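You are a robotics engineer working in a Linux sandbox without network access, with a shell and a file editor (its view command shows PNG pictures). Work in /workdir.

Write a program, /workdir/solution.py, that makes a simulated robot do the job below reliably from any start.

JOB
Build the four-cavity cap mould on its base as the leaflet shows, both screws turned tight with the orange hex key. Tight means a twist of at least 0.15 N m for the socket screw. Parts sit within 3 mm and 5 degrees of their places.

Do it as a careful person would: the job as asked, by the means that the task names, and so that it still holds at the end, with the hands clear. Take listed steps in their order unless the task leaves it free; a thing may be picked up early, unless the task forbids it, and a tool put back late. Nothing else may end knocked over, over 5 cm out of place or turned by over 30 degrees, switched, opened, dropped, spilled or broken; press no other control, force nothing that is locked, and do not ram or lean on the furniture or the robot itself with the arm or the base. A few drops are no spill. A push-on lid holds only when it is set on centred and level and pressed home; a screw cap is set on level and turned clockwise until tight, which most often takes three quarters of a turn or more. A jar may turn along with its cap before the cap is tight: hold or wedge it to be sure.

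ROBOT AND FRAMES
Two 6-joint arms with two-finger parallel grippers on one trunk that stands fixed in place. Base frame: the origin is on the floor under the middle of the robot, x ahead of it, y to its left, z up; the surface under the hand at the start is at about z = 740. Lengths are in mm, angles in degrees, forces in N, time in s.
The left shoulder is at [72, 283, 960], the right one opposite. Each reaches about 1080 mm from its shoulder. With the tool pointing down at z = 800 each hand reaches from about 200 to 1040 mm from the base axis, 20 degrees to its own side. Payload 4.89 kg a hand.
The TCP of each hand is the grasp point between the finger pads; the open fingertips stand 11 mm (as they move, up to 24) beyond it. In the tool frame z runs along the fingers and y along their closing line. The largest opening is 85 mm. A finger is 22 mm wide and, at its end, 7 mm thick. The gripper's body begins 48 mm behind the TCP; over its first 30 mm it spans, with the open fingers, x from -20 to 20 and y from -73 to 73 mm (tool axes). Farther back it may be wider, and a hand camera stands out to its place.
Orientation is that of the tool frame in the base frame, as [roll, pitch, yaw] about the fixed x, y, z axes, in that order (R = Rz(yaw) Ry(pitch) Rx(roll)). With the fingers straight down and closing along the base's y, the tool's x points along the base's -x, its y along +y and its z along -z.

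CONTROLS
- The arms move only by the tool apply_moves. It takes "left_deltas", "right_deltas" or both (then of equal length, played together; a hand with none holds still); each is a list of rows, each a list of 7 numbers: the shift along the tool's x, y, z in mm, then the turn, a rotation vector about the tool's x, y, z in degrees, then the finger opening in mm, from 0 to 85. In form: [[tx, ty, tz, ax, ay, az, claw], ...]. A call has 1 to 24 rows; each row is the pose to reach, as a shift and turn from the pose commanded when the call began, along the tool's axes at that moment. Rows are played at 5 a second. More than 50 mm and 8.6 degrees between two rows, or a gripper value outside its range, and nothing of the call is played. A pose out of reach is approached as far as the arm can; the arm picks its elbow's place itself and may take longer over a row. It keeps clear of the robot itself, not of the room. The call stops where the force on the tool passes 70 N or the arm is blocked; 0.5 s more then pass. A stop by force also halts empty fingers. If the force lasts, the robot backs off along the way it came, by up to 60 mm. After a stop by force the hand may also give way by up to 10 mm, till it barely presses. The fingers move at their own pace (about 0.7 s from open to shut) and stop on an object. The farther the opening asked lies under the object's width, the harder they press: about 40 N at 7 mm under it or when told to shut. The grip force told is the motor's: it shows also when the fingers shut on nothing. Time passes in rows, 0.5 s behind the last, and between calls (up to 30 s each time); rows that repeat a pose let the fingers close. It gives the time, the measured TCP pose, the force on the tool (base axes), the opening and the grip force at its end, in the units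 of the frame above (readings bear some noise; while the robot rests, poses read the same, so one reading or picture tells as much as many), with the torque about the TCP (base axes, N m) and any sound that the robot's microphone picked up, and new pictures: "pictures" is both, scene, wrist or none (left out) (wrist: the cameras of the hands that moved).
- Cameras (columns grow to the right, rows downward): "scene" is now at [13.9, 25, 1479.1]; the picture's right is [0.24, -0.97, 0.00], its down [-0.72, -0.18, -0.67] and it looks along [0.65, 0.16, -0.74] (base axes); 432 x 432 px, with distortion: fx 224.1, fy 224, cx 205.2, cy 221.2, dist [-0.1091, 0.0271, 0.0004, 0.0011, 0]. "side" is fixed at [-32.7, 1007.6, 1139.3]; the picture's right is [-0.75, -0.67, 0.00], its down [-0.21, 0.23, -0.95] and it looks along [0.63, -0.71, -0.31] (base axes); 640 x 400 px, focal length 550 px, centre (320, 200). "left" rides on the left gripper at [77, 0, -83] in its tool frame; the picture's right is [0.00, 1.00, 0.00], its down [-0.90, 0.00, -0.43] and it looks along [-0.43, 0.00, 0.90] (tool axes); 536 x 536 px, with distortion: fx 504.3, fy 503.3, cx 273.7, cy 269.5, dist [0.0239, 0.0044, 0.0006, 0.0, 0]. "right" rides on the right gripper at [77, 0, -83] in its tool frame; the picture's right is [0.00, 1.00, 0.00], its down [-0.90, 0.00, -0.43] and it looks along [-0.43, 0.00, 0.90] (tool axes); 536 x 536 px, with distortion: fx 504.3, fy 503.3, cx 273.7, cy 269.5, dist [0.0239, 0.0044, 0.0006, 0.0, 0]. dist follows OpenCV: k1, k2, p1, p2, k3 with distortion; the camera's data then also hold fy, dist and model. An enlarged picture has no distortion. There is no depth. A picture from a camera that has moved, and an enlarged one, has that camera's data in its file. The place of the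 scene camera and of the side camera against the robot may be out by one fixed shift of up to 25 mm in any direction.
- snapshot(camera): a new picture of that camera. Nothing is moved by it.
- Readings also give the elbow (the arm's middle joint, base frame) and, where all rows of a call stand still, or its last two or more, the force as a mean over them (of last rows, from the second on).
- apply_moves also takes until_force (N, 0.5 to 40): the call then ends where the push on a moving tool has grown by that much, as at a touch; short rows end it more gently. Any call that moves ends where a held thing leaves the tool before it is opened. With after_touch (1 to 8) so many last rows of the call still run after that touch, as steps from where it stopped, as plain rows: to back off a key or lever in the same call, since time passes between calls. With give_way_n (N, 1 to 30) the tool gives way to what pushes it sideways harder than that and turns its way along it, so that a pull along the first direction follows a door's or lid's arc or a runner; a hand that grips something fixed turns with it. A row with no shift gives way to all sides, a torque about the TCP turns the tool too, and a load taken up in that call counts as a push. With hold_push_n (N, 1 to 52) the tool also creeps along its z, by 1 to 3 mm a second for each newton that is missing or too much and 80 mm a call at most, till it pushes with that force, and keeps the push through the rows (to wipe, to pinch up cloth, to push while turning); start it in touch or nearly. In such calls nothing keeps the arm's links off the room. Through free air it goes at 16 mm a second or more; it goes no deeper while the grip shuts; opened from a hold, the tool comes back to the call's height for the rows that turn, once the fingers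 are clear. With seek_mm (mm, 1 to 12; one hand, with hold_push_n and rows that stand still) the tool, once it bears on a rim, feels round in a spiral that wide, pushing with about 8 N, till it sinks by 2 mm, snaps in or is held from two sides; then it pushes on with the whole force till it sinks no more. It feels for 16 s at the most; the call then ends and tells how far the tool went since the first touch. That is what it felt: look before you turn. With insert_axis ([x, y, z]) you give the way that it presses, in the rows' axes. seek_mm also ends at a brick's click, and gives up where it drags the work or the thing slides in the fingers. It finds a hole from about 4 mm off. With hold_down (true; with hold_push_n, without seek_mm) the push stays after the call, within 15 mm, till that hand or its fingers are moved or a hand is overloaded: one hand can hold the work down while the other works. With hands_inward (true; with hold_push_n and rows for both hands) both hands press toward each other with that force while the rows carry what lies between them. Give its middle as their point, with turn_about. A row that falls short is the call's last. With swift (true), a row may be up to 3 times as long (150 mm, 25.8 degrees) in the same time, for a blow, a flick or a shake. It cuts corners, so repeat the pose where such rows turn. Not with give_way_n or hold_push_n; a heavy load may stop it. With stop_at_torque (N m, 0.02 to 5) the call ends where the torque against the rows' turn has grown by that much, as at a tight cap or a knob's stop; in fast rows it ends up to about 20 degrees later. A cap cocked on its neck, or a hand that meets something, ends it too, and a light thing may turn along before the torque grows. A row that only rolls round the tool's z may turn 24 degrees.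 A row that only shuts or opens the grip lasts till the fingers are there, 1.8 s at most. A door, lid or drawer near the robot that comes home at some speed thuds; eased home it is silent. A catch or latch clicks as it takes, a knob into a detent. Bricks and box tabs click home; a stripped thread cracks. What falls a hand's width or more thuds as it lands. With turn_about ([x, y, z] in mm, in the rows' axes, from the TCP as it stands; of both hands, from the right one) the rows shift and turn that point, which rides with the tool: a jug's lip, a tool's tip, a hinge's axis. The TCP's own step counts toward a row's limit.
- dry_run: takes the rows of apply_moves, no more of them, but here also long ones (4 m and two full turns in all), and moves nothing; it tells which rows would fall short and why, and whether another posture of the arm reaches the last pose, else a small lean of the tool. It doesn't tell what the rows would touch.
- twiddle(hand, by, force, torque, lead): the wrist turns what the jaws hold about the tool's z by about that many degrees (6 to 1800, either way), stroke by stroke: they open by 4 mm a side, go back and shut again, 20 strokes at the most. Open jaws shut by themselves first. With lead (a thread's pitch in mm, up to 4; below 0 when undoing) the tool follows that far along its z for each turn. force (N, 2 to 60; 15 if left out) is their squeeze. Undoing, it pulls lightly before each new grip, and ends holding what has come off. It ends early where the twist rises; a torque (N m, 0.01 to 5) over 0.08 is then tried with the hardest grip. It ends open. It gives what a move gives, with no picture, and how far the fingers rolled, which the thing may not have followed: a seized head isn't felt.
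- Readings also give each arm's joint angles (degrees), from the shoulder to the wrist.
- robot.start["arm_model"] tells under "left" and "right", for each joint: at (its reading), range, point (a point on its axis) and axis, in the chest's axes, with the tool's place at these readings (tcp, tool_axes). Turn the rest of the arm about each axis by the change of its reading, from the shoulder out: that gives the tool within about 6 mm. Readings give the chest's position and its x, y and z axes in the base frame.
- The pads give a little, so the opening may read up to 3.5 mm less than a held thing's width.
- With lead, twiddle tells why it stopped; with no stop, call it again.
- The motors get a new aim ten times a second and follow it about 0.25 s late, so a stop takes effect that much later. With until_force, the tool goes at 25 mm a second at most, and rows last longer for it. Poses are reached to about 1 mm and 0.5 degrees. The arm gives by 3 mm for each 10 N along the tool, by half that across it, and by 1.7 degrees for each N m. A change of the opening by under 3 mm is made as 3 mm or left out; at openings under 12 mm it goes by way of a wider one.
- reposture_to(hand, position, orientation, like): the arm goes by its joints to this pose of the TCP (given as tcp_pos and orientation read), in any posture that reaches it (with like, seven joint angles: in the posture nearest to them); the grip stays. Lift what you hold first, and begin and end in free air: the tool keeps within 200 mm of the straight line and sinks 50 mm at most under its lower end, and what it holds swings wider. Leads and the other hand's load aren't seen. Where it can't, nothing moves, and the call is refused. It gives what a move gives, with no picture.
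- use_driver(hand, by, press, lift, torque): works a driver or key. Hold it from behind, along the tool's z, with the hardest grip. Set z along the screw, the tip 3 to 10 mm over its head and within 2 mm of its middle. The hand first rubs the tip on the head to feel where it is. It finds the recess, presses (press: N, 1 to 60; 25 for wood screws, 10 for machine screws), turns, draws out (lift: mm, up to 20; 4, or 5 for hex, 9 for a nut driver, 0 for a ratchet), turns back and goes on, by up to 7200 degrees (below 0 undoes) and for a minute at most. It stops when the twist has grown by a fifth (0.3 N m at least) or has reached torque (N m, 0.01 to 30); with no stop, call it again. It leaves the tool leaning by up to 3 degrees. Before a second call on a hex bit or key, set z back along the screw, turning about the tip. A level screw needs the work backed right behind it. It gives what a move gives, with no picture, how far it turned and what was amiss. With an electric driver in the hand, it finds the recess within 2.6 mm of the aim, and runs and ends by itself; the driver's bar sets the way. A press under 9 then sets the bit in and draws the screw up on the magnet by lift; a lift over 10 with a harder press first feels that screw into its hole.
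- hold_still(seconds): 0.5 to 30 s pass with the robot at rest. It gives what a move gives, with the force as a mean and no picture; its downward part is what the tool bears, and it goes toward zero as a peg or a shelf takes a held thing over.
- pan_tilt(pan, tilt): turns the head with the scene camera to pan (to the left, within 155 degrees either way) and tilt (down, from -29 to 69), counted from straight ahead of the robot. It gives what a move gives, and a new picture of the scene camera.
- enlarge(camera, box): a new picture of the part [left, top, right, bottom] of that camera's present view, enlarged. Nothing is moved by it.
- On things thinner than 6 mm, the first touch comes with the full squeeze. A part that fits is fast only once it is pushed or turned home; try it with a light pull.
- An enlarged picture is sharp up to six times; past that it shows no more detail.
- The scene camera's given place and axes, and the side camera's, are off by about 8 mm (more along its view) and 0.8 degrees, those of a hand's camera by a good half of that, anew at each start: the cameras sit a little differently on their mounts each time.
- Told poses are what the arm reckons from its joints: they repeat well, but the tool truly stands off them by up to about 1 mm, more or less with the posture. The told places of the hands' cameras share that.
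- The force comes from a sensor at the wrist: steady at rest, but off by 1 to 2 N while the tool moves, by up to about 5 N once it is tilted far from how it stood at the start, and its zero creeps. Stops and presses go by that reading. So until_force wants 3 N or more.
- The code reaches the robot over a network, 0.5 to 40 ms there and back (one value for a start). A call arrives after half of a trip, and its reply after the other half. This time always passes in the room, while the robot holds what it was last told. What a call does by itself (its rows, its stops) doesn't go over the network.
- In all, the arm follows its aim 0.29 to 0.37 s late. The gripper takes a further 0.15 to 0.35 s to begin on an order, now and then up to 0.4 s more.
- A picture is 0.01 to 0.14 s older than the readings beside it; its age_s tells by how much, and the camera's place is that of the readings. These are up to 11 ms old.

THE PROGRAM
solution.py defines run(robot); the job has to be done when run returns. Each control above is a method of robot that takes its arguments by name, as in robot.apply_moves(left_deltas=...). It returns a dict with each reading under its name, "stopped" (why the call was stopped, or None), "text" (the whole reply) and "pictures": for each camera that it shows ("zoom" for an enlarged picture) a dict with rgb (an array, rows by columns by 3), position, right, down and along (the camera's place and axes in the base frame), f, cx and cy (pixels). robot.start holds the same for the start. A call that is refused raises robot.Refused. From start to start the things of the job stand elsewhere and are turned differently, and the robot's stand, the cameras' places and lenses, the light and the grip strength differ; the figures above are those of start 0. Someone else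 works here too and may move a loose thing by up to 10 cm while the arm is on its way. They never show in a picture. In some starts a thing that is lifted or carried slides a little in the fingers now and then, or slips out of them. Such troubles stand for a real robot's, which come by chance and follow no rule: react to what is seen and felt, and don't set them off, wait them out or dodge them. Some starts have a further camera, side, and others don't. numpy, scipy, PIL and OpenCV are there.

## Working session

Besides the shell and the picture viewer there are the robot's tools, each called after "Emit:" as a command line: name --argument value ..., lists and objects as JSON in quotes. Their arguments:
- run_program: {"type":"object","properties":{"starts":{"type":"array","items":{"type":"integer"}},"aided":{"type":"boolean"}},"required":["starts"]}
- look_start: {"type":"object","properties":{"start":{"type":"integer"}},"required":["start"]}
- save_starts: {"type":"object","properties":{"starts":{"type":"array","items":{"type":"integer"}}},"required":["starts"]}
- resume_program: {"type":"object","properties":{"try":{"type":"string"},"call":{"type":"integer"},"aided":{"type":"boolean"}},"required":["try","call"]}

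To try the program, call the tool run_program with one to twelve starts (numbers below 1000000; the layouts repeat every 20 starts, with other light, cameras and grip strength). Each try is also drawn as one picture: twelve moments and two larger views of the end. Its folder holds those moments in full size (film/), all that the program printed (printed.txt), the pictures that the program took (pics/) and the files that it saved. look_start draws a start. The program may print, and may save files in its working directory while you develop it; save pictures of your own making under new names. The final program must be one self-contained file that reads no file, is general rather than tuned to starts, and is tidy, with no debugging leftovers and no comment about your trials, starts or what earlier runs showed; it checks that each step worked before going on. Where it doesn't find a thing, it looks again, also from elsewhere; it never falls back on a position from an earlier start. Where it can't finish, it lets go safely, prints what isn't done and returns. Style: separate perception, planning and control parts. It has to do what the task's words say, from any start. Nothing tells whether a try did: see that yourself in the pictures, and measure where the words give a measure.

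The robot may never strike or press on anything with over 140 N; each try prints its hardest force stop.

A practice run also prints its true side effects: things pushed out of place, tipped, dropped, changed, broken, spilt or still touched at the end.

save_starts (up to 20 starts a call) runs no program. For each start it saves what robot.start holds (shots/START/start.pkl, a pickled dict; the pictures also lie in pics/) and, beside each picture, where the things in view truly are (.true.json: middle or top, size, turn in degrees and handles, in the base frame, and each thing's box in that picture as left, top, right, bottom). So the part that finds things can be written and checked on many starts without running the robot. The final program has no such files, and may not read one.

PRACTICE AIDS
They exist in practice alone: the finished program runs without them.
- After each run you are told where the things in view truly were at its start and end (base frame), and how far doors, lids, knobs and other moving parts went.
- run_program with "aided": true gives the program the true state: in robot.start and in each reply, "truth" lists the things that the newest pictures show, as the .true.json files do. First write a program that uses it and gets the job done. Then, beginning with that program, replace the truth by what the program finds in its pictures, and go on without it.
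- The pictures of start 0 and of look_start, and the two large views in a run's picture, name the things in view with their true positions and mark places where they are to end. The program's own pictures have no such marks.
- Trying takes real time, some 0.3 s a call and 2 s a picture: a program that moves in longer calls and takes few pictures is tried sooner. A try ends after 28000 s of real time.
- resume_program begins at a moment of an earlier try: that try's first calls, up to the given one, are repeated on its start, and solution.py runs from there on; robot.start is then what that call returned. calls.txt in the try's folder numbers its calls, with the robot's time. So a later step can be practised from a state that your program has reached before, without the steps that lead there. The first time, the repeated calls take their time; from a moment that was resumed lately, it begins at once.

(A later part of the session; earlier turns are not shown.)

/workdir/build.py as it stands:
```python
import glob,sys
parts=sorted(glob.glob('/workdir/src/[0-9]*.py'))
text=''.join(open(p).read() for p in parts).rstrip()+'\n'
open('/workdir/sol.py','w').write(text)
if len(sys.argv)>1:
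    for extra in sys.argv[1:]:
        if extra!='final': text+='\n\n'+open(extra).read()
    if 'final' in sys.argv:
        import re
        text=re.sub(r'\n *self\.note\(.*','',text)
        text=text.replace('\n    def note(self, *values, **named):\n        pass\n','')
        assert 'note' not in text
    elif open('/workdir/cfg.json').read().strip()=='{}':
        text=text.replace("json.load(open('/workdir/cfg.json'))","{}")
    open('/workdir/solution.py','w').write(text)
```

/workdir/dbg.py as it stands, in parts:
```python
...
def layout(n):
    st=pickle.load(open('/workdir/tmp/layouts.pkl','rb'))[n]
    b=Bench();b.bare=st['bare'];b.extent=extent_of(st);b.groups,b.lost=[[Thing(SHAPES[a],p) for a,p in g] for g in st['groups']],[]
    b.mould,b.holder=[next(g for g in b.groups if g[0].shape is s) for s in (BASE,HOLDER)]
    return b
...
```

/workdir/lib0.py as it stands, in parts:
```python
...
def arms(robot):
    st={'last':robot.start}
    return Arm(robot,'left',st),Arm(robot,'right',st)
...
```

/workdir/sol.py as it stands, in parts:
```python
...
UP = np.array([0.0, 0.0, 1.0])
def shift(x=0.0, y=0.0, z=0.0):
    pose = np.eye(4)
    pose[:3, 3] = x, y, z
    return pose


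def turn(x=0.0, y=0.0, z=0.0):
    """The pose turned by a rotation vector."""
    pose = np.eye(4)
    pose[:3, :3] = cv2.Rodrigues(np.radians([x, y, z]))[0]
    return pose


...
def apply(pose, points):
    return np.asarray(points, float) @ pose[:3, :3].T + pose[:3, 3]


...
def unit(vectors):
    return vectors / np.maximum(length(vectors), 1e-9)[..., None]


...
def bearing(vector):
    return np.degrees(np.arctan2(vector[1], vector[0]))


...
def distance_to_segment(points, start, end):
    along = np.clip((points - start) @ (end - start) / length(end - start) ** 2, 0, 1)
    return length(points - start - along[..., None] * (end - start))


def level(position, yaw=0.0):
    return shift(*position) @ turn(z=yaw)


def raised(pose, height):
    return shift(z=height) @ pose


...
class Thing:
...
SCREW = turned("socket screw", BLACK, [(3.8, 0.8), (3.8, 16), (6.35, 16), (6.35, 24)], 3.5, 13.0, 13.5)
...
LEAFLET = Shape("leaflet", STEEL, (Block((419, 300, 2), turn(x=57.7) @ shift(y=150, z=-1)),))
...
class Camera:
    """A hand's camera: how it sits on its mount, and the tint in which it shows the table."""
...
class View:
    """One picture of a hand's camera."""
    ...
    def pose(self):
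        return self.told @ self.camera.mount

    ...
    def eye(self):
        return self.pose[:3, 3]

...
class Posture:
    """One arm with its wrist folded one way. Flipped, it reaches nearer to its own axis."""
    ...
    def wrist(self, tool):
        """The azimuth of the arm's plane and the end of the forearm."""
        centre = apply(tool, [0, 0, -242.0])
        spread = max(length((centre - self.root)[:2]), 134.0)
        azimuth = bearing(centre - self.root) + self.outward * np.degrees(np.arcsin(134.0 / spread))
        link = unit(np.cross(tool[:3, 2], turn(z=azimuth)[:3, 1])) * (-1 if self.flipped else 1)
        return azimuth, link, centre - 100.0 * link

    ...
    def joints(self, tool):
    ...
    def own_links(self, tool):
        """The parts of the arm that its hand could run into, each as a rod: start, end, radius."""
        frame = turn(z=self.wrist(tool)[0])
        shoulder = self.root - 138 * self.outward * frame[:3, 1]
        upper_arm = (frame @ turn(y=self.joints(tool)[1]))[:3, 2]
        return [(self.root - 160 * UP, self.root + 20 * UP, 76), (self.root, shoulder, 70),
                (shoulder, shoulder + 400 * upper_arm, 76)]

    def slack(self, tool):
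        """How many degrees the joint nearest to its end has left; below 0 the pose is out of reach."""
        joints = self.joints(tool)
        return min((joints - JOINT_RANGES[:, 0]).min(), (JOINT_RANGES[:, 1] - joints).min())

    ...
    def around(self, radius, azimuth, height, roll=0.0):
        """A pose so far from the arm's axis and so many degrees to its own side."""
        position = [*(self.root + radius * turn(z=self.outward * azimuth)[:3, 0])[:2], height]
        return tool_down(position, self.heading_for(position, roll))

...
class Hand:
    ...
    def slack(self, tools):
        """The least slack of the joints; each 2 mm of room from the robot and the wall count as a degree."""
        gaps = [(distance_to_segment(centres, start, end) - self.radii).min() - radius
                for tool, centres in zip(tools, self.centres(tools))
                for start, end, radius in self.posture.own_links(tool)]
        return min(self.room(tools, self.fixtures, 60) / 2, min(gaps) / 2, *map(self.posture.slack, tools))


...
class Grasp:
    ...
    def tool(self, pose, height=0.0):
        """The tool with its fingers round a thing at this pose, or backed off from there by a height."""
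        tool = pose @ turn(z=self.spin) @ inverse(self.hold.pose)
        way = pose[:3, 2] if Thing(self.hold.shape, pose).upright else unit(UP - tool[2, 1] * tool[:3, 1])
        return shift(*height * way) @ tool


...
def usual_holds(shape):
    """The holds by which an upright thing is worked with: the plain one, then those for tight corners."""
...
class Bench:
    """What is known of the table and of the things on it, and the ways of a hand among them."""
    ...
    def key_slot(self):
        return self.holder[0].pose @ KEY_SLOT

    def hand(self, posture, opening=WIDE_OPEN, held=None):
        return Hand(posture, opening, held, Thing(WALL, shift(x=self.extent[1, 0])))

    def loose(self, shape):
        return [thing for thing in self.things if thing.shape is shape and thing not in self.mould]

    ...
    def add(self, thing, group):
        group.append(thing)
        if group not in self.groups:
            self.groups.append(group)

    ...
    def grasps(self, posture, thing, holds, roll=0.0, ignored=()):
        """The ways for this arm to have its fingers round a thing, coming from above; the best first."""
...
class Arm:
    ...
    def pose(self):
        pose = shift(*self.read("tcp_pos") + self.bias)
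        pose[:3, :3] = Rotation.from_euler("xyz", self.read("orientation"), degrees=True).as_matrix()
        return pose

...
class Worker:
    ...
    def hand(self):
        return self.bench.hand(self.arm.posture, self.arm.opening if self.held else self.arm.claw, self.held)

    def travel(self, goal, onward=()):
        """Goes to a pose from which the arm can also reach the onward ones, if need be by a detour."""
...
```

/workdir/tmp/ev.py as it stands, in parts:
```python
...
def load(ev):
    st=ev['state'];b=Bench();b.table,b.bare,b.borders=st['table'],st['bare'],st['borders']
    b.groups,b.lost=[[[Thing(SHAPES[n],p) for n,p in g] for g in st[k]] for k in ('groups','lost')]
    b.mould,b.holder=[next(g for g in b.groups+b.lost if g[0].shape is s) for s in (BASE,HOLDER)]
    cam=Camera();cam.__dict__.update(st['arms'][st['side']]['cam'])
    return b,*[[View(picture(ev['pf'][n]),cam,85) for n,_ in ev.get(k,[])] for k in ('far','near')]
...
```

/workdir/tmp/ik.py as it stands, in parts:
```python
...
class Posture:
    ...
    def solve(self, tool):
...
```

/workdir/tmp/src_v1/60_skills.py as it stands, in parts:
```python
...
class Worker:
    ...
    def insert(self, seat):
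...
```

View /workdir/tmp/ends.png

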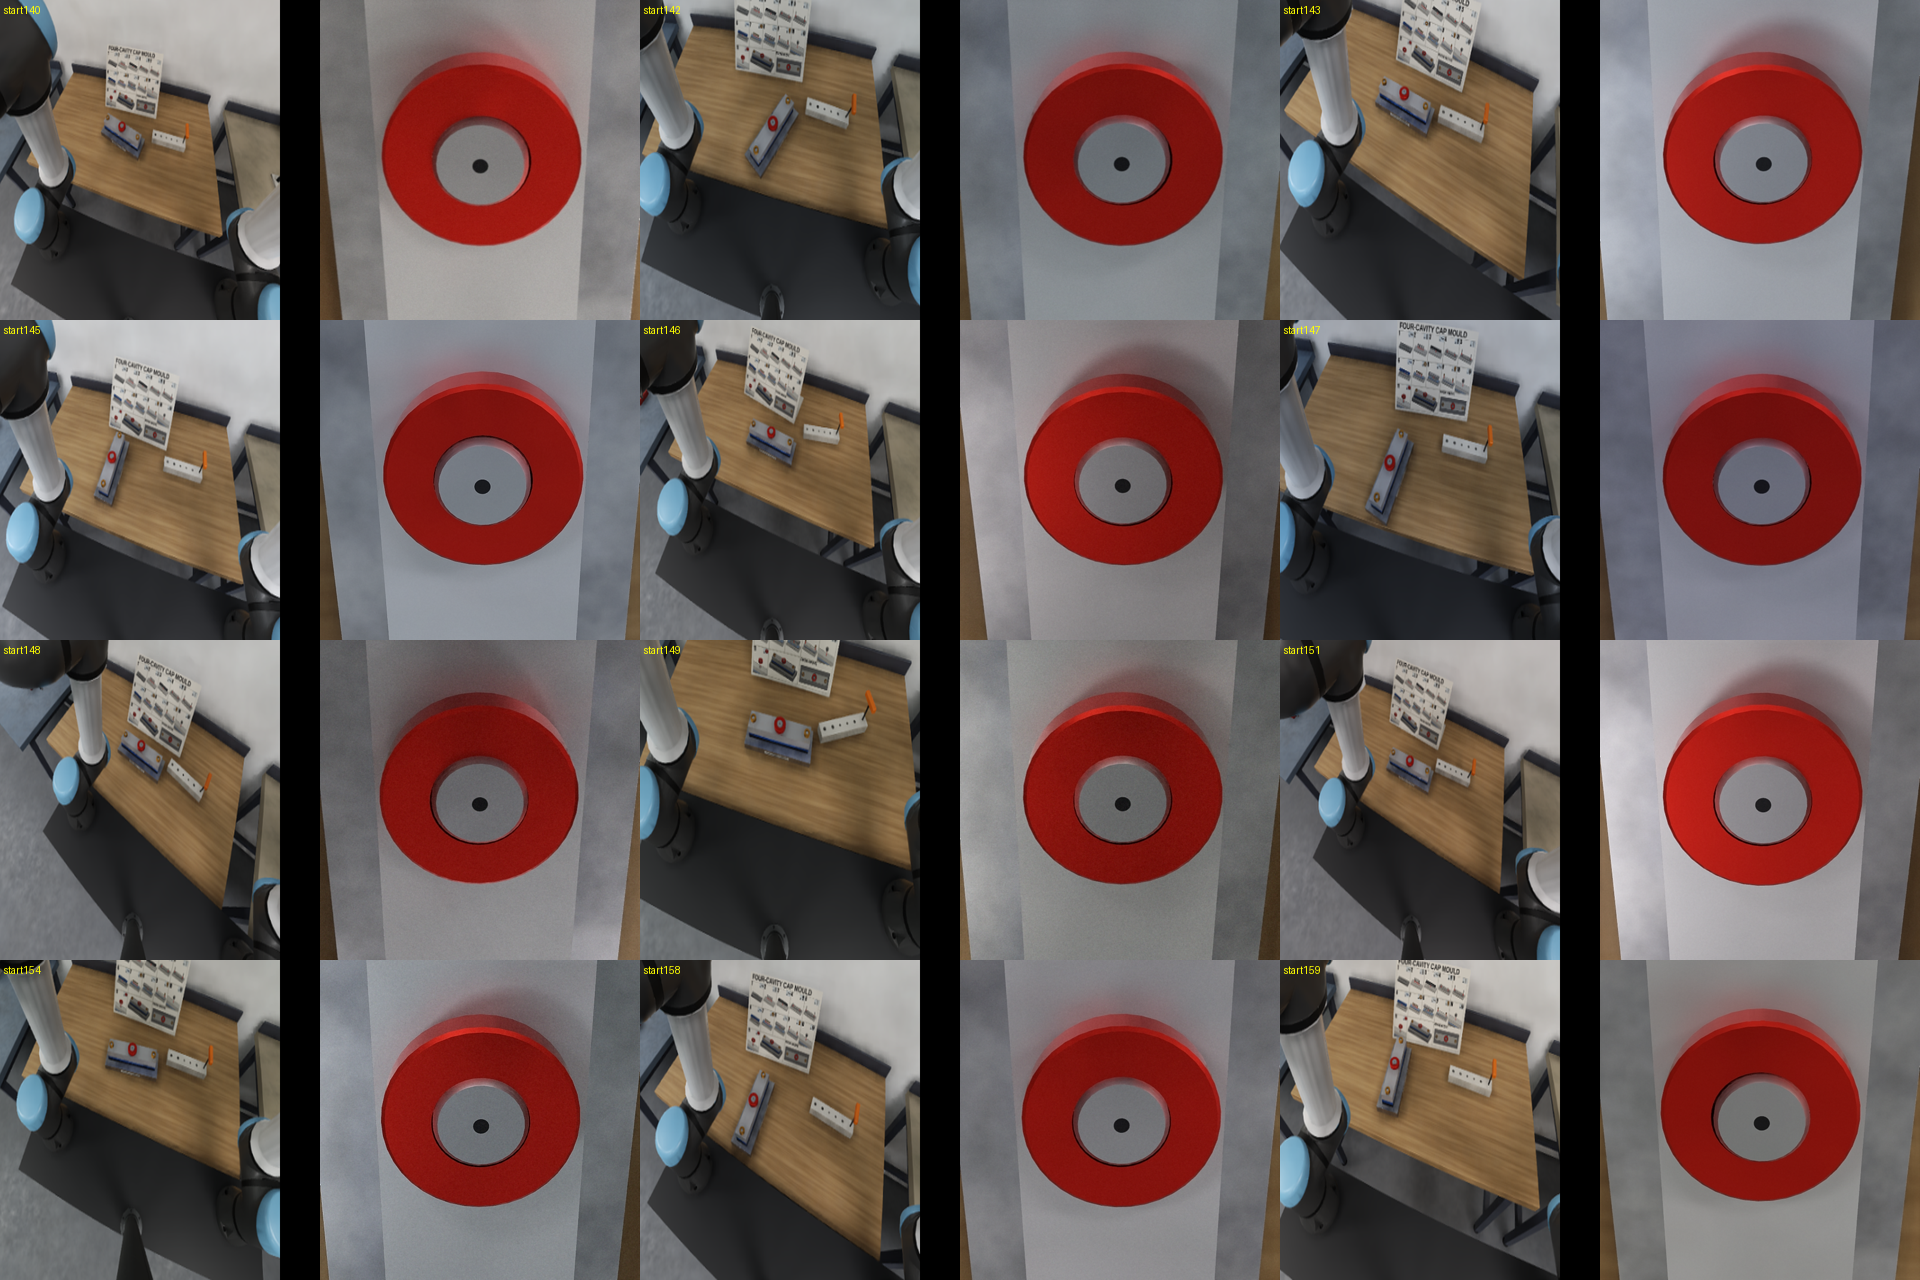

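View /workdir/tmp/ends2.png

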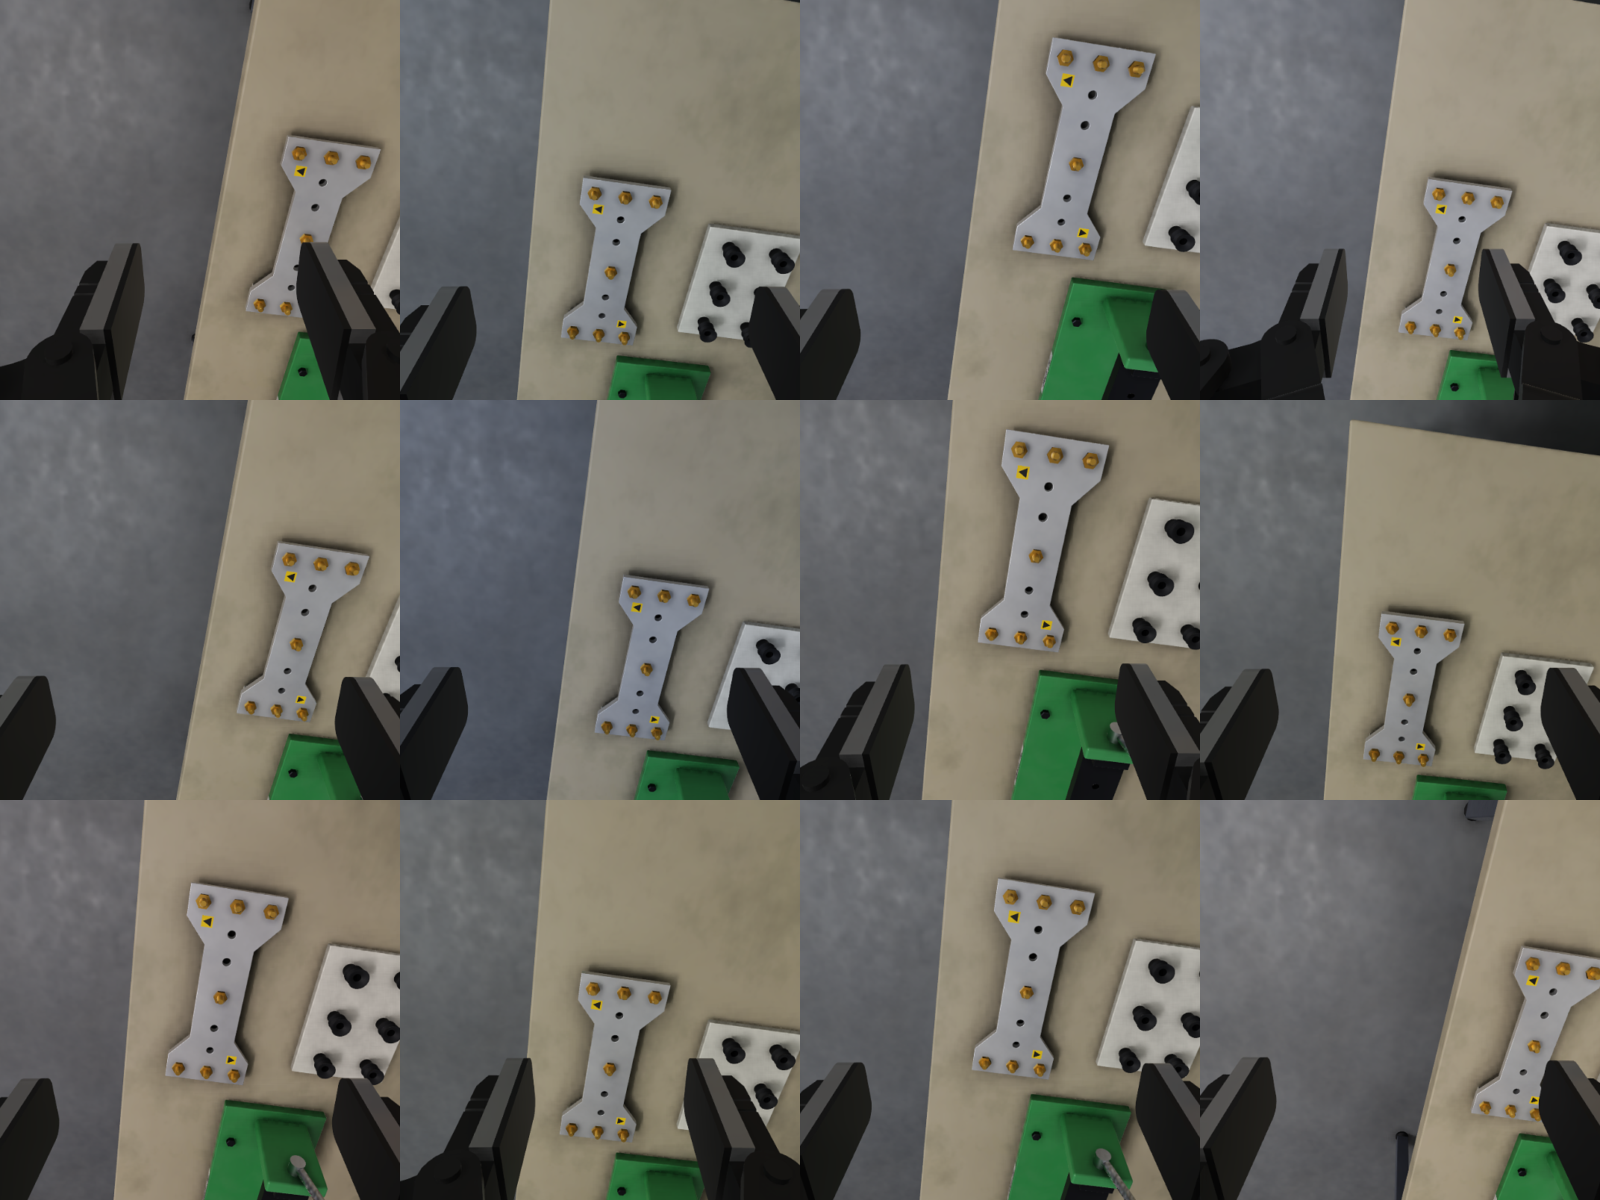

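```bash
cd /workdir && ls shots | head -30 | tr '\n' ' '; cat tmp/lay.py | head -70; cat > tmp/meet.py <<'EOF'
import sys,pickle,glob; sys.path.insert(0,'/workdir')
from sol import *
np.set_printoptions(precision=0,suppress=True,linewidth=200)
def links(p,tool):
    az,link,fe=p.wrist(tool); fr=turn(z=az); j=p.joints(tool)
    ac=p.outward*fr[:3,1]
    sh=p.root-138*ac; ua=(fr@turn(y=j[1]))[:3,2]
    el=p.root+425*ua
    c=apply(tool,[0,0,-242])
    return dict(base=(p.root-160*UP,p.root+20*UP),sh=(p.root,sh),upper=(sh,sh+425*ua),elbow=(sh+425*ua,el),fore=(el,fe+127*ac),w1=(fe+127*ac,fe),w2=(fe,c),tool=(c,apply(tool,[0,0,-60])),cam=(apply(tool,[0,0,-98]),apply(tool,[80,0,-98])))
def dist(a,b):
    return distance_to_segment(np.linspace(*a,30),*b).min()
if __name__=='__main__':
    L=Posture('left');R=Posture('right')
    park=L.around(400,62,1070)
    for n,k,st in pickle.load(open('runs/040_start118/log.pkl','rb')):
        if 205<n<250: print(n,k,st['arms']['right']['commanded'][:3,3],st['arms']['left']['commanded'][:3,3])
    print(links(L,park))
    b=Bench()
    th=Thing(SCREW,level([269,283,765],1))
    for g in b.grasps(R,th,usual_holds(SCREW)[:1])[:30]:
        t=g.tool(raised(th.pose,47))@shift(x=-20)
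        A,B=links(R,t),links(L,park)
        print(g.spin,round(g.cost,1),round(b.hand(R,29).slack([t]),1),sorted((round(dist(a,bb)),ka,kb) for ka,a in A.items() for kb,bb in B.items())[:3])
EOF
python3 tmp/meet.py
```

```text
0 1 10 11 12 13 14 15 16 17 18 19 2 3 4 5 6 7 8 9 import sys; sys.path.insert(0,'/workdir')
from dbg import *
from multiprocessing import Pool
cv2.setNumThreads(1)
def nm(p): return p.side[0]+'f'*p.flipped
def one(n):
    b=layout(n);out=[f'{n}: ext {b.extent[:,0].round()} cal',*[max(len(calibration_poses(b.hand(Posture(s)),g[0].top,b.things)) for g in (b.mould,b.holder)) for s in ('left','right')]]
    for seat in BEFORE_TIGHTENING+['key']+AFTER_TIGHTENING:
        if seat=='key':
            for sc in [t for t in b.mould if t.shape is SCREW]:
                able=[p for p in POSTURES if b.grasps(p,Thing(KEY,b.holder[0].pose@KEY_SLOT),usual_holds(KEY)[:1]) and can_stroke(b.hand(p,18),sc.top)]
                rooms=[]
                for p in able:
                    st=stroke_start(p,sc.top);g=inverse(usual_holds(KEY)[0].pose)
                    rooms.append(round(b.hand(p,18).room([st@level(-10*UP,-a)@g for a in range(0,301,10)],[t for t in b.things if t.shape is not KEY])))
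                out.append(f'key{[nm(p) for p in able]}{rooms}')
            continue
        pose=raised(b.seat_pose(seat),seat.proud)
        able=[p for p in POSTURES if b.grasps(p,Thing(seat.shape,pose),usual_holds(seat.shape)[:1])]
        th=min(b.loose(seat.shape),key=lambda t:apart(t.pose,pose));H=usual_holds(seat.shape)
        g=min([g for p in able for g in b.grasps(p,th,H)[:1]],default=None,key=lambda g:g.cost)
        if not g:
            g=min([g for p in POSTURES for g in b.grasps(p,th,H+makeshift_holds(th))[:1]],default=None,key=lambda g:g.cost)
            out.append(f'{seat.shape.name}@{th.middle[:2].round()} able {[nm(p) for p in able]} RELAY {g and (nm(g.posture),round(g.cost))}')
        elif g.cost>9: out.append(f'{seat.shape.name.split()[-1]}:{nm(g.posture)}{H.index(g.hold)}c{g.cost:.0f}')
        b.take(th);b.add(Thing(seat.shape,b.seat_pose(seat)),b.mould)
    return ' '.join(map(str,out)).replace("'","")
with Pool(2) as p: print('\n'.join(p.map(one,sorted(pickle.load(open('/workdir/tmp/layouts.pkl','rb'))),1)))
207 ('refit',) [ 265. -157.  833.] [ 247.  773. 1072.]
209 ('refit',) [ 266. -157.  794.] [ 247.  773. 1072.]
217 ('hold',) [ 295. -129.  847.] [ 247.  773. 1072.]
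235 ('grasp',) [315. -53. 939.] [ 247.  773. 1072.]
238 ('refit',) [ 295. -129.  833.] [ 247.  773. 1072.]
240 ('refit',) [ 295. -129.  793.] [ 247.  773. 1072.]
247 ('hold',) [ 294. -129.  847.] [ 247.  773. 1072.]
{'base': (array([ 60., 420., 800.]), array([ 60., 420., 980.])), 'sh': (array([ 60., 420., 960.]), array([197., 400., 960.])), 'upper': (array([197., 400., 960.]), array([ 180.,  290., 1370.])), 'elbow': (array([ 180.,  290., 1370.]), array([  44.,  310., 1370.])), 'fore': (array([  44.,  310., 1370.]), array([ 108.,  693., 1312.])), 'w1': (array([ 108.,  693., 1312.]), array([ 233.,  674., 1312.])), 'w2': (array([ 233.,  674., 1312.]), array([ 248.,  773., 1312.])), 'tool': (array([ 248.,  773., 1312.]), array([ 248.,  773., 1130.])), 'cam': (array([ 248.,  773., 1168.]), array([ 236.,  694., 1168.]))}
165 6.7 -5.2 [(95, 'tool', 'upper'), (95, 'w2', 'upper'), (124, 'cam', 'sh')]
165 7.2 -5.2 [(95, 'tool', 'upper'), (95, 'w2', 'upper'), (124, 'cam', 'sh')]
75 7.6 -6.3 [(103, 'tool', 'upper'), (103, 'w2', 'upper'), (124, 'cam', 'upper')]
75 8.1 -6.3 [(103, 'tool', 'upper'), (103, 'w2', 'upper'), (124, 'cam', 'upper')]
```

```bash
cd /workdir && cat > tmp/around.py <<'EOF'
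r=w.robot
pics={}
for side in ('left','right'):
    w.arm=w.arms[side]
    p=w.arm.posture
    for k,(rad,az,h,roll) in enumerate([(400,50,1200,0),(400,75,1200,0),(520,62,1200,0),(400,62,1070,0)]):
        try:
            w.travel(p.around(rad,az,h,roll))
        except Mishap as e:
            print(e)
        pics[side,k]=r.snapshot(camera=side)['pictures'][side]
for pan in (70,-70):
    pics['scene',pan]=r.pan_tilt(pan=pan,tilt=30)['pictures']['scene']
pickle.dump(pics,open('around.pkl','wb'))
EOF
echo '{"script":"around.py","step":1}' > cfg.json && python3 build.py dev.py
```

```text
(no output)
```

Emit:
run_program --starts '[158,149]'

```text
start 158: the program ran to its end; ended at 29 s after 31 calls; force stops 0; side effects: none; picture: runs/046_start158/film.png
truly, at the start (base frame, mm): mould base middle [361.0, 285.0, 752.0], turned 1.0 degrees; core retainer plate middle [294.0, 544.0, 746.0], turned -94.0 degrees; stripper plate middle [390.0, 506.0, 746.0], turned -90.0 degrees; cavity plate middle [585.0, 602.0, 753.0], turned -16.0 degrees; core middle [261.0, -84.0, 764.0], turned -103.0 degrees; stripper ring middle [668.0, 29.0, 746.0], turned 121.0 degrees; core middle [705.0, -72.0, 764.0], turned -101.0 degrees; stripper ring middle [445.0, 162.0, 746.0], turned 122.0 degrees; core middle [361.0, 96.0, 764.0], turned 125.0 degrees; stripper ring middle [416.0, -18.0, 746.0], turned 91.0 degrees; core middle [211.0, 10.0, 764.0], turned 138.0 degrees; stripper ring middle [425.0, 69.0, 746.0], turned -158.0 degrees; guide pillar middle [518.0, -5.0, 783.0], turned -91.0 degrees; guide bush middle [399.0, -145.0, 756.0], turned -62.0 degrees; guide pillar middle [517.0, -45.0, 783.0], turned -91.0 degrees; guide bush middle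 [262.0, 89.0, 756.0], turned 54.0 degrees
truly, at the end (base frame, mm): mould base middle [361.0, 285.0, 752.0], turned 1.0 degrees; core retainer plate middle [294.0, 544.0, 746.0], turned -94.0 degrees; stripper plate middle [390.0, 506.0, 746.0], turned -90.0 degrees; cavity plate middle [585.0, 602.0, 753.0], turned -16.0 degrees; core middle [261.0, -84.0, 764.0], turned -103.0 degrees; stripper ring middle [668.0, 29.0, 746.0], turned 121.0 degrees; core middle [705.0, -72.0, 764.0], turned -101.0 degrees; stripper ring middle [445.0, 162.0, 746.0], turned 122.0 degrees; core middle [361.0, 96.0, 764.0], turned 125.0 degrees; stripper ring middle [416.0, -18.0, 746.0], turned 91.0 degrees; core middle [211.0, 10.0, 764.0], turned 138.0 degrees; stripper ring middle [425.0, 69.0, 746.0], turned -158.0 degrees; guide pillar middle [518.0, -5.0, 783.0], turned -91.0 degrees; guide bush middle [399.0, -145.0, 756.0], turned -62.0 degrees; guide pillar middle [517.0, -45.0, 783.0], turned -91.0 degrees; guide bush middle [262.0, 89.0, 756.0], turned 54.0 degrees
The mould is built. | seeks 0 | real 37 s

start 149: the program ran to its end; ended at 27 s after 30 calls; force stops 0; side effects: none; picture: runs/046_start149/film.png
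truly, at the start (base frame, mm): mould base middle [429.0, 94.0, 752.0], turned -90.0 degrees; core retainer plate middle [255.0, 412.0, 746.0], turned -74.0 degrees; stripper plate middle [391.0, 417.0, 746.0], turned -89.0 degrees; cavity plate middle [554.0, 360.0, 753.0], turned -97.0 degrees; core middle [552.0, -15.0, 764.0], turned -170.0 degrees; stripper ring middle [272.0, -93.0, 746.0], turned -173.0 degrees; core middle [260.0, 123.0, 764.0], turned 88.0 degrees; stripper ring middle [567.0, 59.0, 746.0], turned 13.0 degrees; core middle [400.0, -249.0, 764.0], turned -150.0 degrees; stripper ring middle [257.0, 35.0, 746.0], turned 18.0 degrees; core middle [307.0, -252.0, 764.0], turned -5.0 degrees; stripper ring middle [246.0, -235.0, 746.0], turned -114.0 degrees; guide pillar middle [497.0, -106.0, 783.0], turned -66.0 degrees; guide bush middle [336.0, 120.0, 756.0], turned 80.0 degrees; guide pillar middle [514.0, -143.0, 783.0], turned -66.0 degrees; guide bush middle [267.0, -20.0, 756.0], turned 143.0 degrees
truly, at the end (base frame, mm): mould base middle [429.0, 94.0, 752.0], turned -90.0 degrees; core retainer plate middle [255.0, 412.0, 746.0], turned -74.0 degrees; stripper plate middle [391.0, 417.0, 746.0], turned -89.0 degrees; cavity plate middle [554.0, 360.0, 753.0], turned -97.0 degrees; core middle [552.0, -15.0, 764.0], turned -170.0 degrees; stripper ring middle [272.0, -93.0, 746.0], turned -173.0 degrees; core middle [260.0, 123.0, 764.0], turned 88.0 degrees; stripper ring middle [567.0, 59.0, 746.0], turned 13.0 degrees; core middle [400.0, -249.0, 764.0], turned -150.0 degrees; stripper ring middle [257.0, 35.0, 746.0], turned 18.0 degrees; core middle [307.0, -252.0, 764.0], turned -5.0 degrees; stripper ring middle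 [246.0, -235.0, 746.0], turned -114.0 degrees; guide pillar middle [497.0, -106.0, 783.0], turned -66.0 degrees; guide bush middle [336.0, 120.0, 756.0], turned 80.0 degrees; guide pillar middle [514.0, -143.0, 783.0], turned -66.0 degrees; guide bush middle [267.0, -20.0, 756.0], turned 143.0 degrees
The mould is built. | seeks 0 | real 36 s
```

```bash
cd /workdir && cp tmp/final_v9.py solution.py && python3 -c "
import pickle,numpy as np
from PIL import Image
p=pickle.load(open('runs/046_start158/around.pkl','rb'))
W=Image.new('RGB',(536*4,536*2+432))
for i,s in enumerate(('left','right')):
    for k in range(4): W.paste(Image.fromarray(np.uint8(p[s,k]['rgb'])),(536*k,536*i))
for i,pan in enumerate((70,-70)): W.paste(Image.fromarray(np.uint8(p['scene',pan]['rgb'])),(432*i,1072))
p=pickle.load(open('runs/046_start149/around.pkl','rb'))
for i,pan in enumerate((70,-70)): W.paste(Image.fromarray(np.uint8(p['scene',pan]['rgb'])),(432*(i+2),1072))
W.resize((1608,1128)).save('tmp/a.png')"
```

```text
(no output)
```

View /workdir/tmp/a.png

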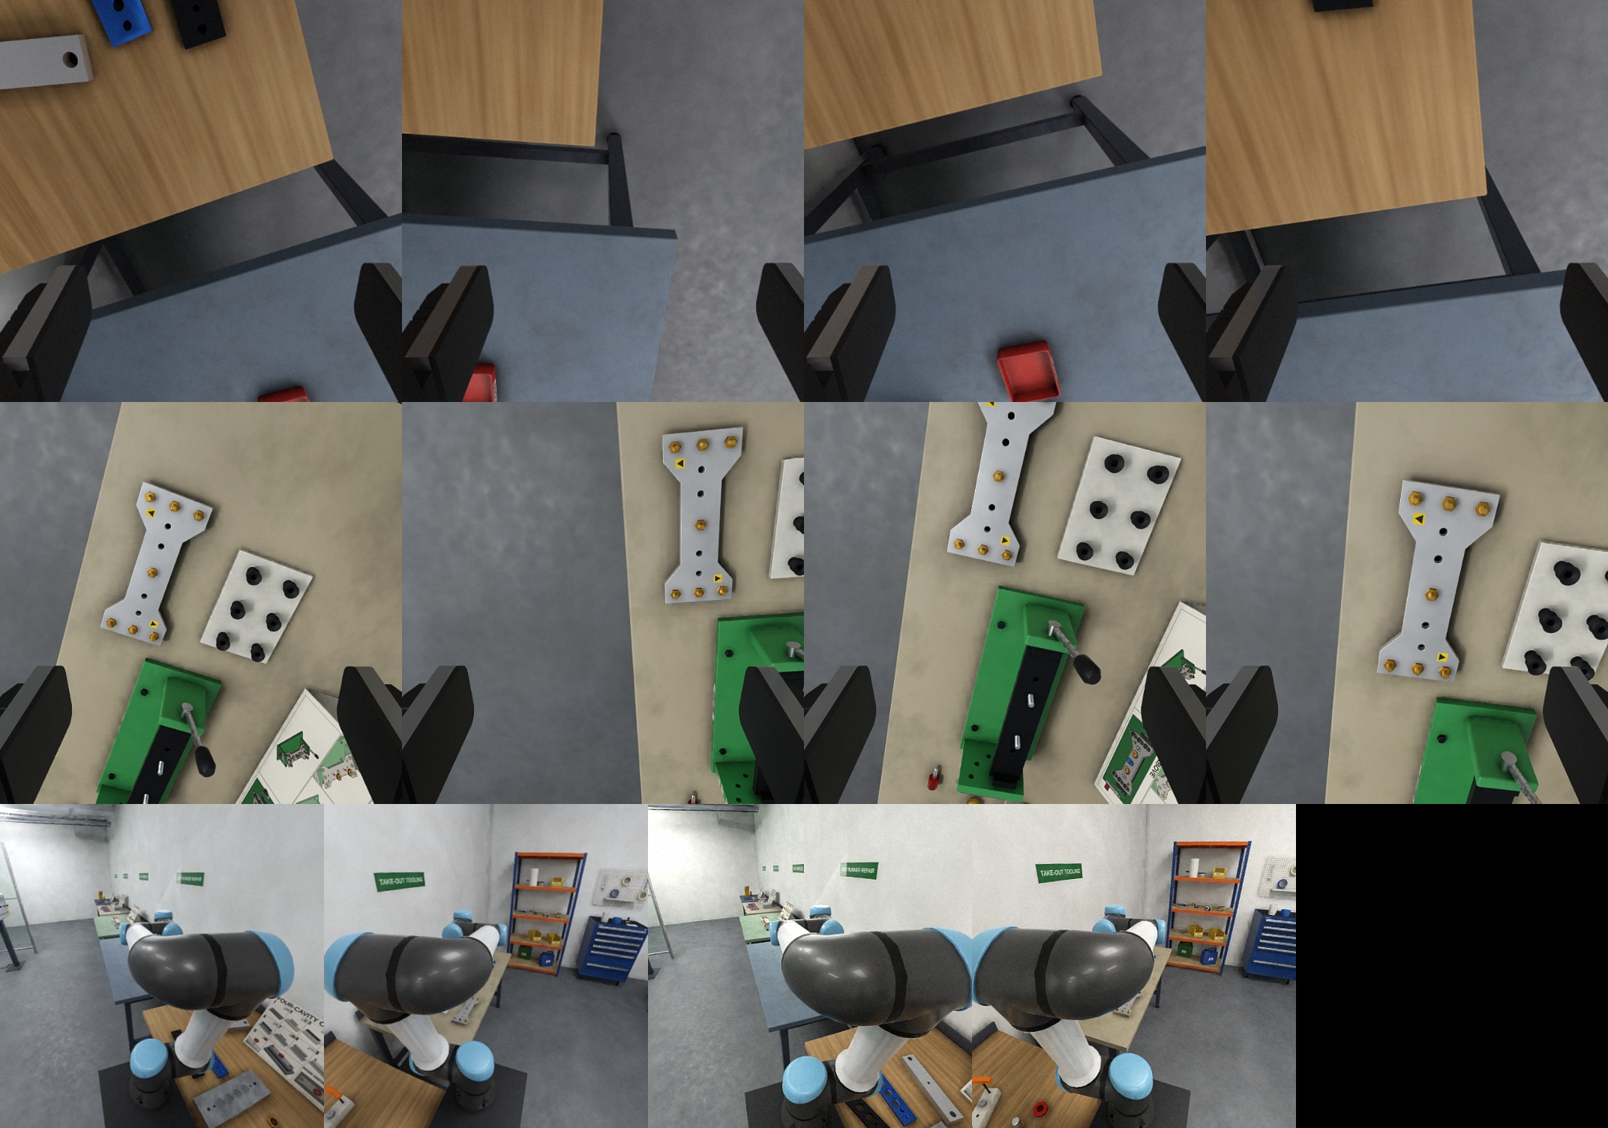

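```bash
cd /workdir && python3 -c "
import pickle
from sol import *
p=pickle.load(open('runs/046_start158/around.pkl','rb'))
def tri(obs):
    A=np.zeros((3,3));b=np.zeros(3)
    for k,px in obs:
        v=View(p['right',k],Camera(),85); d=unit(v.pose[:3,:3]@np.r_[(np.array(px)-v.centre)/v.focal,1]); M=np.eye(3)-np.outer(d,d);A+=M;b+=M@v.eye
    return np.linalg.solve(A,b).round()
print('knob',tri([(0,(273,480)),(2,(379,357))]),'leaflet corner',tri([(0,(408,383)),(2,(504,266))]))
"; cat dbg.py | head -60; cat tmp/syn.py | head -50; python3 - <<'EOF'
import json,glob
for n in range(20):
    seen={}
    for f in glob.glob(f'/workdir/shots/{n}/pics/*.true.json')+glob.glob(f'/workdir/shots/{n}/*.true.json'):
        d=json.load(open(f))
        for t in (d if isinstance(d,list) else d.get('things',[])):
            seen.setdefault(t['name'],set()).add((tuple(t.get('middle') or t.get('top'))[:2],t.get('turn',t.get('turn_deg'))))
    print(n,seen.get('mould base'),seen.get('guide pillar'))
EOF
```

```text
knob [  432. -1031.   924.] leaflet corner [ 604. -985.  751.]
import numpy as np,cv2,pickle,json,glob,time
from sol import *
np.set_printoptions(precision=2,suppress=True,linewidth=170)
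def draw(view,things,others=(),held=False,scale=1,crop=None,col=(0,255,0),img=None,text=None):
    im=cv2.resize(view.rgb[...,::-1],None,fx=scale,fy=scale,interpolation=cv2.INTER_CUBIC) if img is None else img
    if things:
        e=visible_edges(view,things,others,held)
        for p in (view.project(e[:,0])+.5)*scale: cv2.circle(im,(int(p[0]),int(p[1])),1 if scale>1 else 0,col,-1)
    if crop:
        c=((view.project(things[0].middle)+.5)*scale).astype(int);im=cv2.copyMakeBorder(im,*[crop]*4,0);c=np.clip(c,0,int(536*scale))
        im=im[c[1]+crop//2:c[1]+crop//2+crop,c[0]+crop//2:c[0]+crop//2+crop].copy()
    if text: cv2.putText(im,text,(3,14),0,.45,(0,255,255))
    return im
def sheet(ims,cols,out='/workdir/tmp/a.png'):
    ims=list(ims)
    while len(ims)%cols: ims.append(np.zeros_like(ims[0]))
    cv2.imwrite(out,np.vstack([np.hstack(ims[i:i+cols]) for i in range(0,len(ims),cols)]))
def truth(n):
    return json.load(open(glob.glob(f'/workdir/shots/{n%20}/pics/*scene.true.json')[0]))['things']
def survey(n):
    d=pickle.load(open(glob.glob(f'/workdir/runs/*_start{n}/survey.pkl')[-1],'rb'))
    cams={'left':Camera(),'right':Camera()};views=[View(p,cams[p['side']],85) for p in d]
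    for c in cams.values(): c.learn_wood([v for v in views if v.camera is c])
    return views
def picture(path):
    p=json.load(open(path.replace('.png','.json')));p['rgb']=cv2.imread(path)[...,::-1].copy();return p
def cam1():
    cam=Camera();cam.mount=motion([3.9,3.87,-8.92,.49,.34,-.14]);cam.calibrated=True
    cam.learn_wood([View(p,cam,85) for p in pickle.load(open('/workdir/runs/003_start1/views.pkl','rb'))]);return cam
SHAPES={s.name:s for s in list(globals().values()) if isinstance(s,Shape)}
def logs(run): return pickle.load(open(f'/workdir/runs/{run}/log.pkl','rb'))
def moment(run,n,which=-1,zoom=False,log=None):
    """view, things, mould, held (base frame) for the note at call n"""
    st=[s for k,_,s in (log or logs(run)) if k==n][which]
    cam=Camera();cam.__dict__.update(st['arms'][st['side']]['cam'])
    name='zoom' if zoom else st['side']
    f=[p for k,p in picfiles(run) if k<=n and p.endswith(name+'.png')][-1]
    v=View(picture(f),cam,st['opening']);things=[Thing(SHAPES[a],p) for a,p in st['things']]
    return v,things,[things[i] for i in st['mould']],([Thing(SHAPES[st['held'][0]],v.tool@st['held'][1])] if st['held'] else [])
def show(run,ns,cols=3,scale=1.2,zoom=False):
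    ims=[]
    for n in ns:
        v,things,mould,held=moment(run,n,zoom=zoom)
        im=draw(v,things,held,scale=scale,text=f'{run} {n}')
        if held: draw(v,held,held=True,scale=scale,img=im,col=(255,0,255))
        ims.append(im)
    if cols: sheet(ims,cols)
    return ims
def picfiles(run):
    import re
    ns=[int(re.match(r'\D*(\d+)',l).group(1)) for l in open(f'/workdir/runs/{run}/calls.txt') if 'snapshot' in l or 'enlarge' in l]
    fs=sorted([f for f in glob.glob(f'/workdir/runs/{run}/pics/*.png') if '/000_' not in f],key=lambda f:int(f.split('/')[-1].split('_')[0]))
    return list(zip(ns[-len(fs):],fs))
def extent_of(st):
    if 'extent' in st: return st['extent']
    if len(st.get('borders',[])):
        g=np.array(list(product(range(0,1100,5),range(-700,1100,5))),float);g=g[(g@st['borders'][:,:2].T+st['borders'][:,2]<0).all(1)]
        return np.array([g.min(0),g.max(0)])
    return np.array([st['bare'].min(0)[:2]-40,st['bare'].max(0)[:2]+40])
def bench_at(run,n=None,step=None):
import sys; sys.path.insert(0,'/workdir/tmp')
from w5 import *
LAY=sorted(pickle.load(open('/workdir/tmp/layouts.pkl','rb')))
TILT={CORE:[95,95,180,0],SCREW:[79,79,180],PILLAR:[90],RING:[0,180],BUSH:[83,83,180],SPRUE:[57,90,180],LOCATOR:[0,180],KEY:[87,87,87,180],RETAINER:[0],STRIPPER:[0],CAVITY:[0]}
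KINDS=[CORE,CORE,SCREW,SCREW,PILLAR,PILLAR,RING,RING,BUSH,SPRUE,LOCATOR,KEY,KEY,RETAINER,STRIPPER,CAVITY]
def case(i):
    rng=np.random.default_rng(i);shape=KINDS[i%len(KINDS)];b=layout(int(rng.choice(LAY)))
    for seat in BEFORE_TIGHTENING+AFTER_TIGHTENING:
        if seat.shape is shape or shape is KEY and seat.shape is PILLAR: break
        b.take(b.loose(seat.shape)[0]);b.add(Thing(seat.shape,b.seat_pose(seat)),b.mould)
    th=b.loose(shape)[0];b.take(th);tilt=rng.choice(TILT[shape])
    rest=shape.resting(turn(x=tilt) if shape is KEY else turn(y=tilt))
    def gap(t):
        pts=np.vstack([t.skin,apply(t.pose,shape.flesh[::5])])
        return min(min(o.distance(pts,10).min(),t.distance(o.skin,10).min()) for o in b.things)
    while 1:
        u=rng.uniform(0,1);p=th.middle*(1-u)+u*apply(b.mould[0].pose,[seat.x*rng.choice([-1,1]),0,0])+rng.normal(0,45,3)
        t=Thing(shape,level([*p[:2],b.table+25*(rng.random()<.4 and shape.round)],rng.uniform(0,360))@rest)
        on=t.skin[:,2].min()>b.table+10
        if gap(t)>-.2 and b.in_the_open(t.skin).all() and (not on or overlap(t,b.mould[0])): break
    if rng.random()<.6 and not on:
        d=shift(*turn(z=rng.uniform(0,360))[:3,0]*2)
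        for _ in range(40):
            n=Thing(shape,d@t.pose)
            if gap(n)<0 or not b.in_the_open(n.skin).all(): break
            t=n
    b.add(t,[]);return b,t
def go(i):
    b,t=case(i);return f'{i} '+chain(b,t)
if __name__=='__main__':
    ids=eval(sys.argv[1])
    with Pool(2) as p:
        n=0
        for r in p.imap_unordered(go,ids):
            n+=1
            if len(ids)<20 or not ('OK' in r or 'HOLDER' in r): print(r[:230],flush=True)
    print(n,'done')Traceback (most recent call last):
  File "<stdin>", line 7, in <module>
TypeError: 'NoneType' object is not iterable
```

```bash
cd /workdir && sed -n '60,90p' dbg.py; cat > tmp/lay2.py <<'EOF'
import sys; sys.path.insert(0,'/workdir')
from dbg import *
import os
L={}
for r in sorted(glob.glob('runs/039_*')+glob.glob('runs/040_*')):
    L[int(r.split('start')[1])%20]=pickle.load(open(r+'/states.pkl','rb'))[1]
pickle.dump(L,open('tmp/layouts.pkl','wb'))
for n in sorted(L):
    b=layout(n);m,h=b.mould[0].pose,b.holder[0].pose
    print(n,'ext',b.extent.round().ravel(),'mould',m[:2,3].round(),round(bearing(m[:2,0])),'holder',h[:2,3].round(),round(bearing(h[:2,0])),'key',b.key_slot[:2,3].round(),'rel',(h-m)[:2,3].round(), 'leaf',b.loose(LEAFLET)[0].pose[:2,3].round(),round(bearing(b.loose(LEAFLET)[0].pose[:2,0])))
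for r in (400,480,520,560): print(r,Posture('left').joints(Posture('left').around(r,62,1070)),Posture('left').own_links(Posture('left').around(r,62,1070))[2])
EOF
python3 build.py; python3 tmp/lay2.py
```

```text
def bench_at(run,n=None,step=None):
    st=pickle.load(open(f'/workdir/runs/{run}/states.pkl','rb'))[step] if step is not None else [s for k,_,s in logs(run) if k<=n][-1]
    b=Bench();b.table,b.bare=st['table'],st['bare'];b.extent=extent_of(st)
    b.groups,b.lost=[[[Thing(SHAPES[n],p) for n,p in g] for g in st[k]] for k in ('groups','lost')]
    b.mould,b.holder=[next(g for g in b.groups+b.lost if g[0].shape is s) for s in (BASE,HOLDER)]
    return b,st

def layout(n):
    st=pickle.load(open('/workdir/tmp/layouts.pkl','rb'))[n]
    b=Bench();b.bare=st['bare'];b.extent=extent_of(st);b.groups,b.lost=[[Thing(SHAPES[a],p) for a,p in g] for g in st['groups']],[]
    b.mould,b.holder=[next(g for g in b.groups if g[0].shape is s) for s in (BASE,HOLDER)]
    return b
def last_pics(run,n,k=4,scale=.6,zoom=False):
    fs=[p for j,p in picfiles(run) if j<=n and p.endswith('zoom.png')==zoom][-k:]
    ims=[cv2.resize(cv2.imread(f),(int(536*scale),)*2,interpolation=cv2.INTER_AREA) for f in fs]
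    cv2.putText(ims[0],f'{run} {n}',(3,14),0,.45,(0,255,255));return ims
0 ext [ 286. -443.  926.  837.] mould [563. 206.] 75 holder [ 616. -116.] -90 key [ 616. -213.] rel [  53. -322.] leaf [741. 194.] -90
1 ext [ 185. -444.  865.  846.] mould [454. 211.] 89 holder [ 512. -126.] -93 key [ 508. -223.] rel [  58. -337.] leaf [642. 195.] -96
2 ext [ 190. -492.  865.  798.] mould [381.  86.] 149 holder [ 520. -190.] -94 key [ 512. -287.] rel [ 139. -277.] leaf [642. 167.] -89
3 ext [ 238. -345.  918.  875.] mould [515. 312.] 89 holder [572.  19.] -86 key [578. -77.] rel [  57. -292.] leaf [724. 264.] -89
4 ext [ 184. -542.  859.  743.] mould [510. 129.] 91 holder [ 503. -240.] -86 key [ 510. -337.] rel [  -7. -369.] leaf [638.  94.] -97
5 ext [ 236. -487.  921.  793.] mould [466. 249.] 176 holder [ 565. -164.] -90 key [ 565. -261.] rel [ 100. -413.] leaf [671. 160.] -96
6 ext [ 294. -455.  984.  850.] mould [512. 185.] 85 holder [ 652. -117.] -81 key [ 668. -213.] rel [ 140. -302.] leaf [716. 280.] -102
7 ext [ 230. -489.  910.  791.] mould [392. 184.] 167 holder [ 565. -165.] -90 key [ 565. -262.] rel [ 172. -349.] leaf [688.  27.] -85
8 ext [ 190. -350.  865.  875.] mould [460. 279.] 91 holder [510. -12.] -96 key [ 500. -108.] rel [  50. -290.] leaf [605. 268.] -89
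9 ext [ 180. -538.  870.  752.] mould [430.  94.] 90 holder [ 537. -193.] -66 key [ 576. -282.] rel [ 108. -287.] leaf [653.  92.] -92
10 ext [ 185. -439.  860.  841.] mould [487. 203.] 119 holder [ 520. -107.] -96 key [ 509. -203.] rel [  33. -309.] leaf [643. 258.] -91
11 ext [ 180. -393.  865.  877.] mould [433. 232.] 90 holder [539. -39.] -86 key [ 545. -135.] rel [ 106. -270.] leaf [635. 295.] -94
12 ext [ 181. -539.  866.  746.] mould [342. 120.] 34 holder [ 516. -216.] -90 key [ 516. -313.] rel [ 173. -336.] leaf [643. 120.] -85
13 ext [ 334. -442. 1014.  838.] mould [587. 210.] 92 holder [ 669. -119.] -94 key [ 662. -216.] rel [  82. -329.] leaf [779. 231.] -90
14 ext [ 189. -488.  869.  797.] mould [429. 153.] 96 holder [ 511. -159.] -88 key [ 514. -256.] rel [  82. -312.] leaf [631. 136.] -91
15 ext [ 183. -498.  858.  797.] mould [353. 194.] 164 holder [ 515. -162.] -95 key [ 506. -259.] rel [ 161. -357.] leaf [662. 124.] -89
16 ext [ 286. -448.  926.  847.] mould [530. 200.] 90 holder [ 609. -163.] -124 key [ 555. -243.] rel [  79. -362.] leaf [714. 195.] -89
17 ext [ 288. -390.  928.  875.] mould [551. 332.] 2 holder [615. -61.] -93 key [ 610. -158.] rel [  64. -393.] leaf [766. 139.] -88
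18 ext [ 190. -394.  865.  876.] mould [361. 286.] 1 holder [ 516. -100.] -91 key [ 514. -197.] rel [ 155. -385.] leaf [636. 281.] -83
19 ext [ 339. -444.  929.  851.] mould [566. 296.] 4 holder [673. -97.] -90 key [ 673. -194.] rel [ 106. -393.] leaf [793. 190.] -85
400 [-81.57 -15.11   0.   113.66  98.56  90.     0.  ] (array([196.51, 399.78, 960.  ]), array([ 181.23,  296.66, 1346.18]), 76)
480 [-78.21  -3.29   0.   103.91 100.63  90.     0.  ] (array([195.09, 391.8 , 960.  ]), array([ 190.4 ,  369.36, 1359.34]), 76)
520 [-76.93   2.32   0.    98.36 100.68  90.     0.  ] (array([194.43, 388.8 , 960.  ]), array([ 198.09,  404.6 , 1359.67]), 76)
560 [-75.84   7.82   0.    92.32 100.14  90.     0.  ] (array([193.81, 386.25, 960.  ]), array([ 207.13,  439.05, 1356.28]), 76)
```

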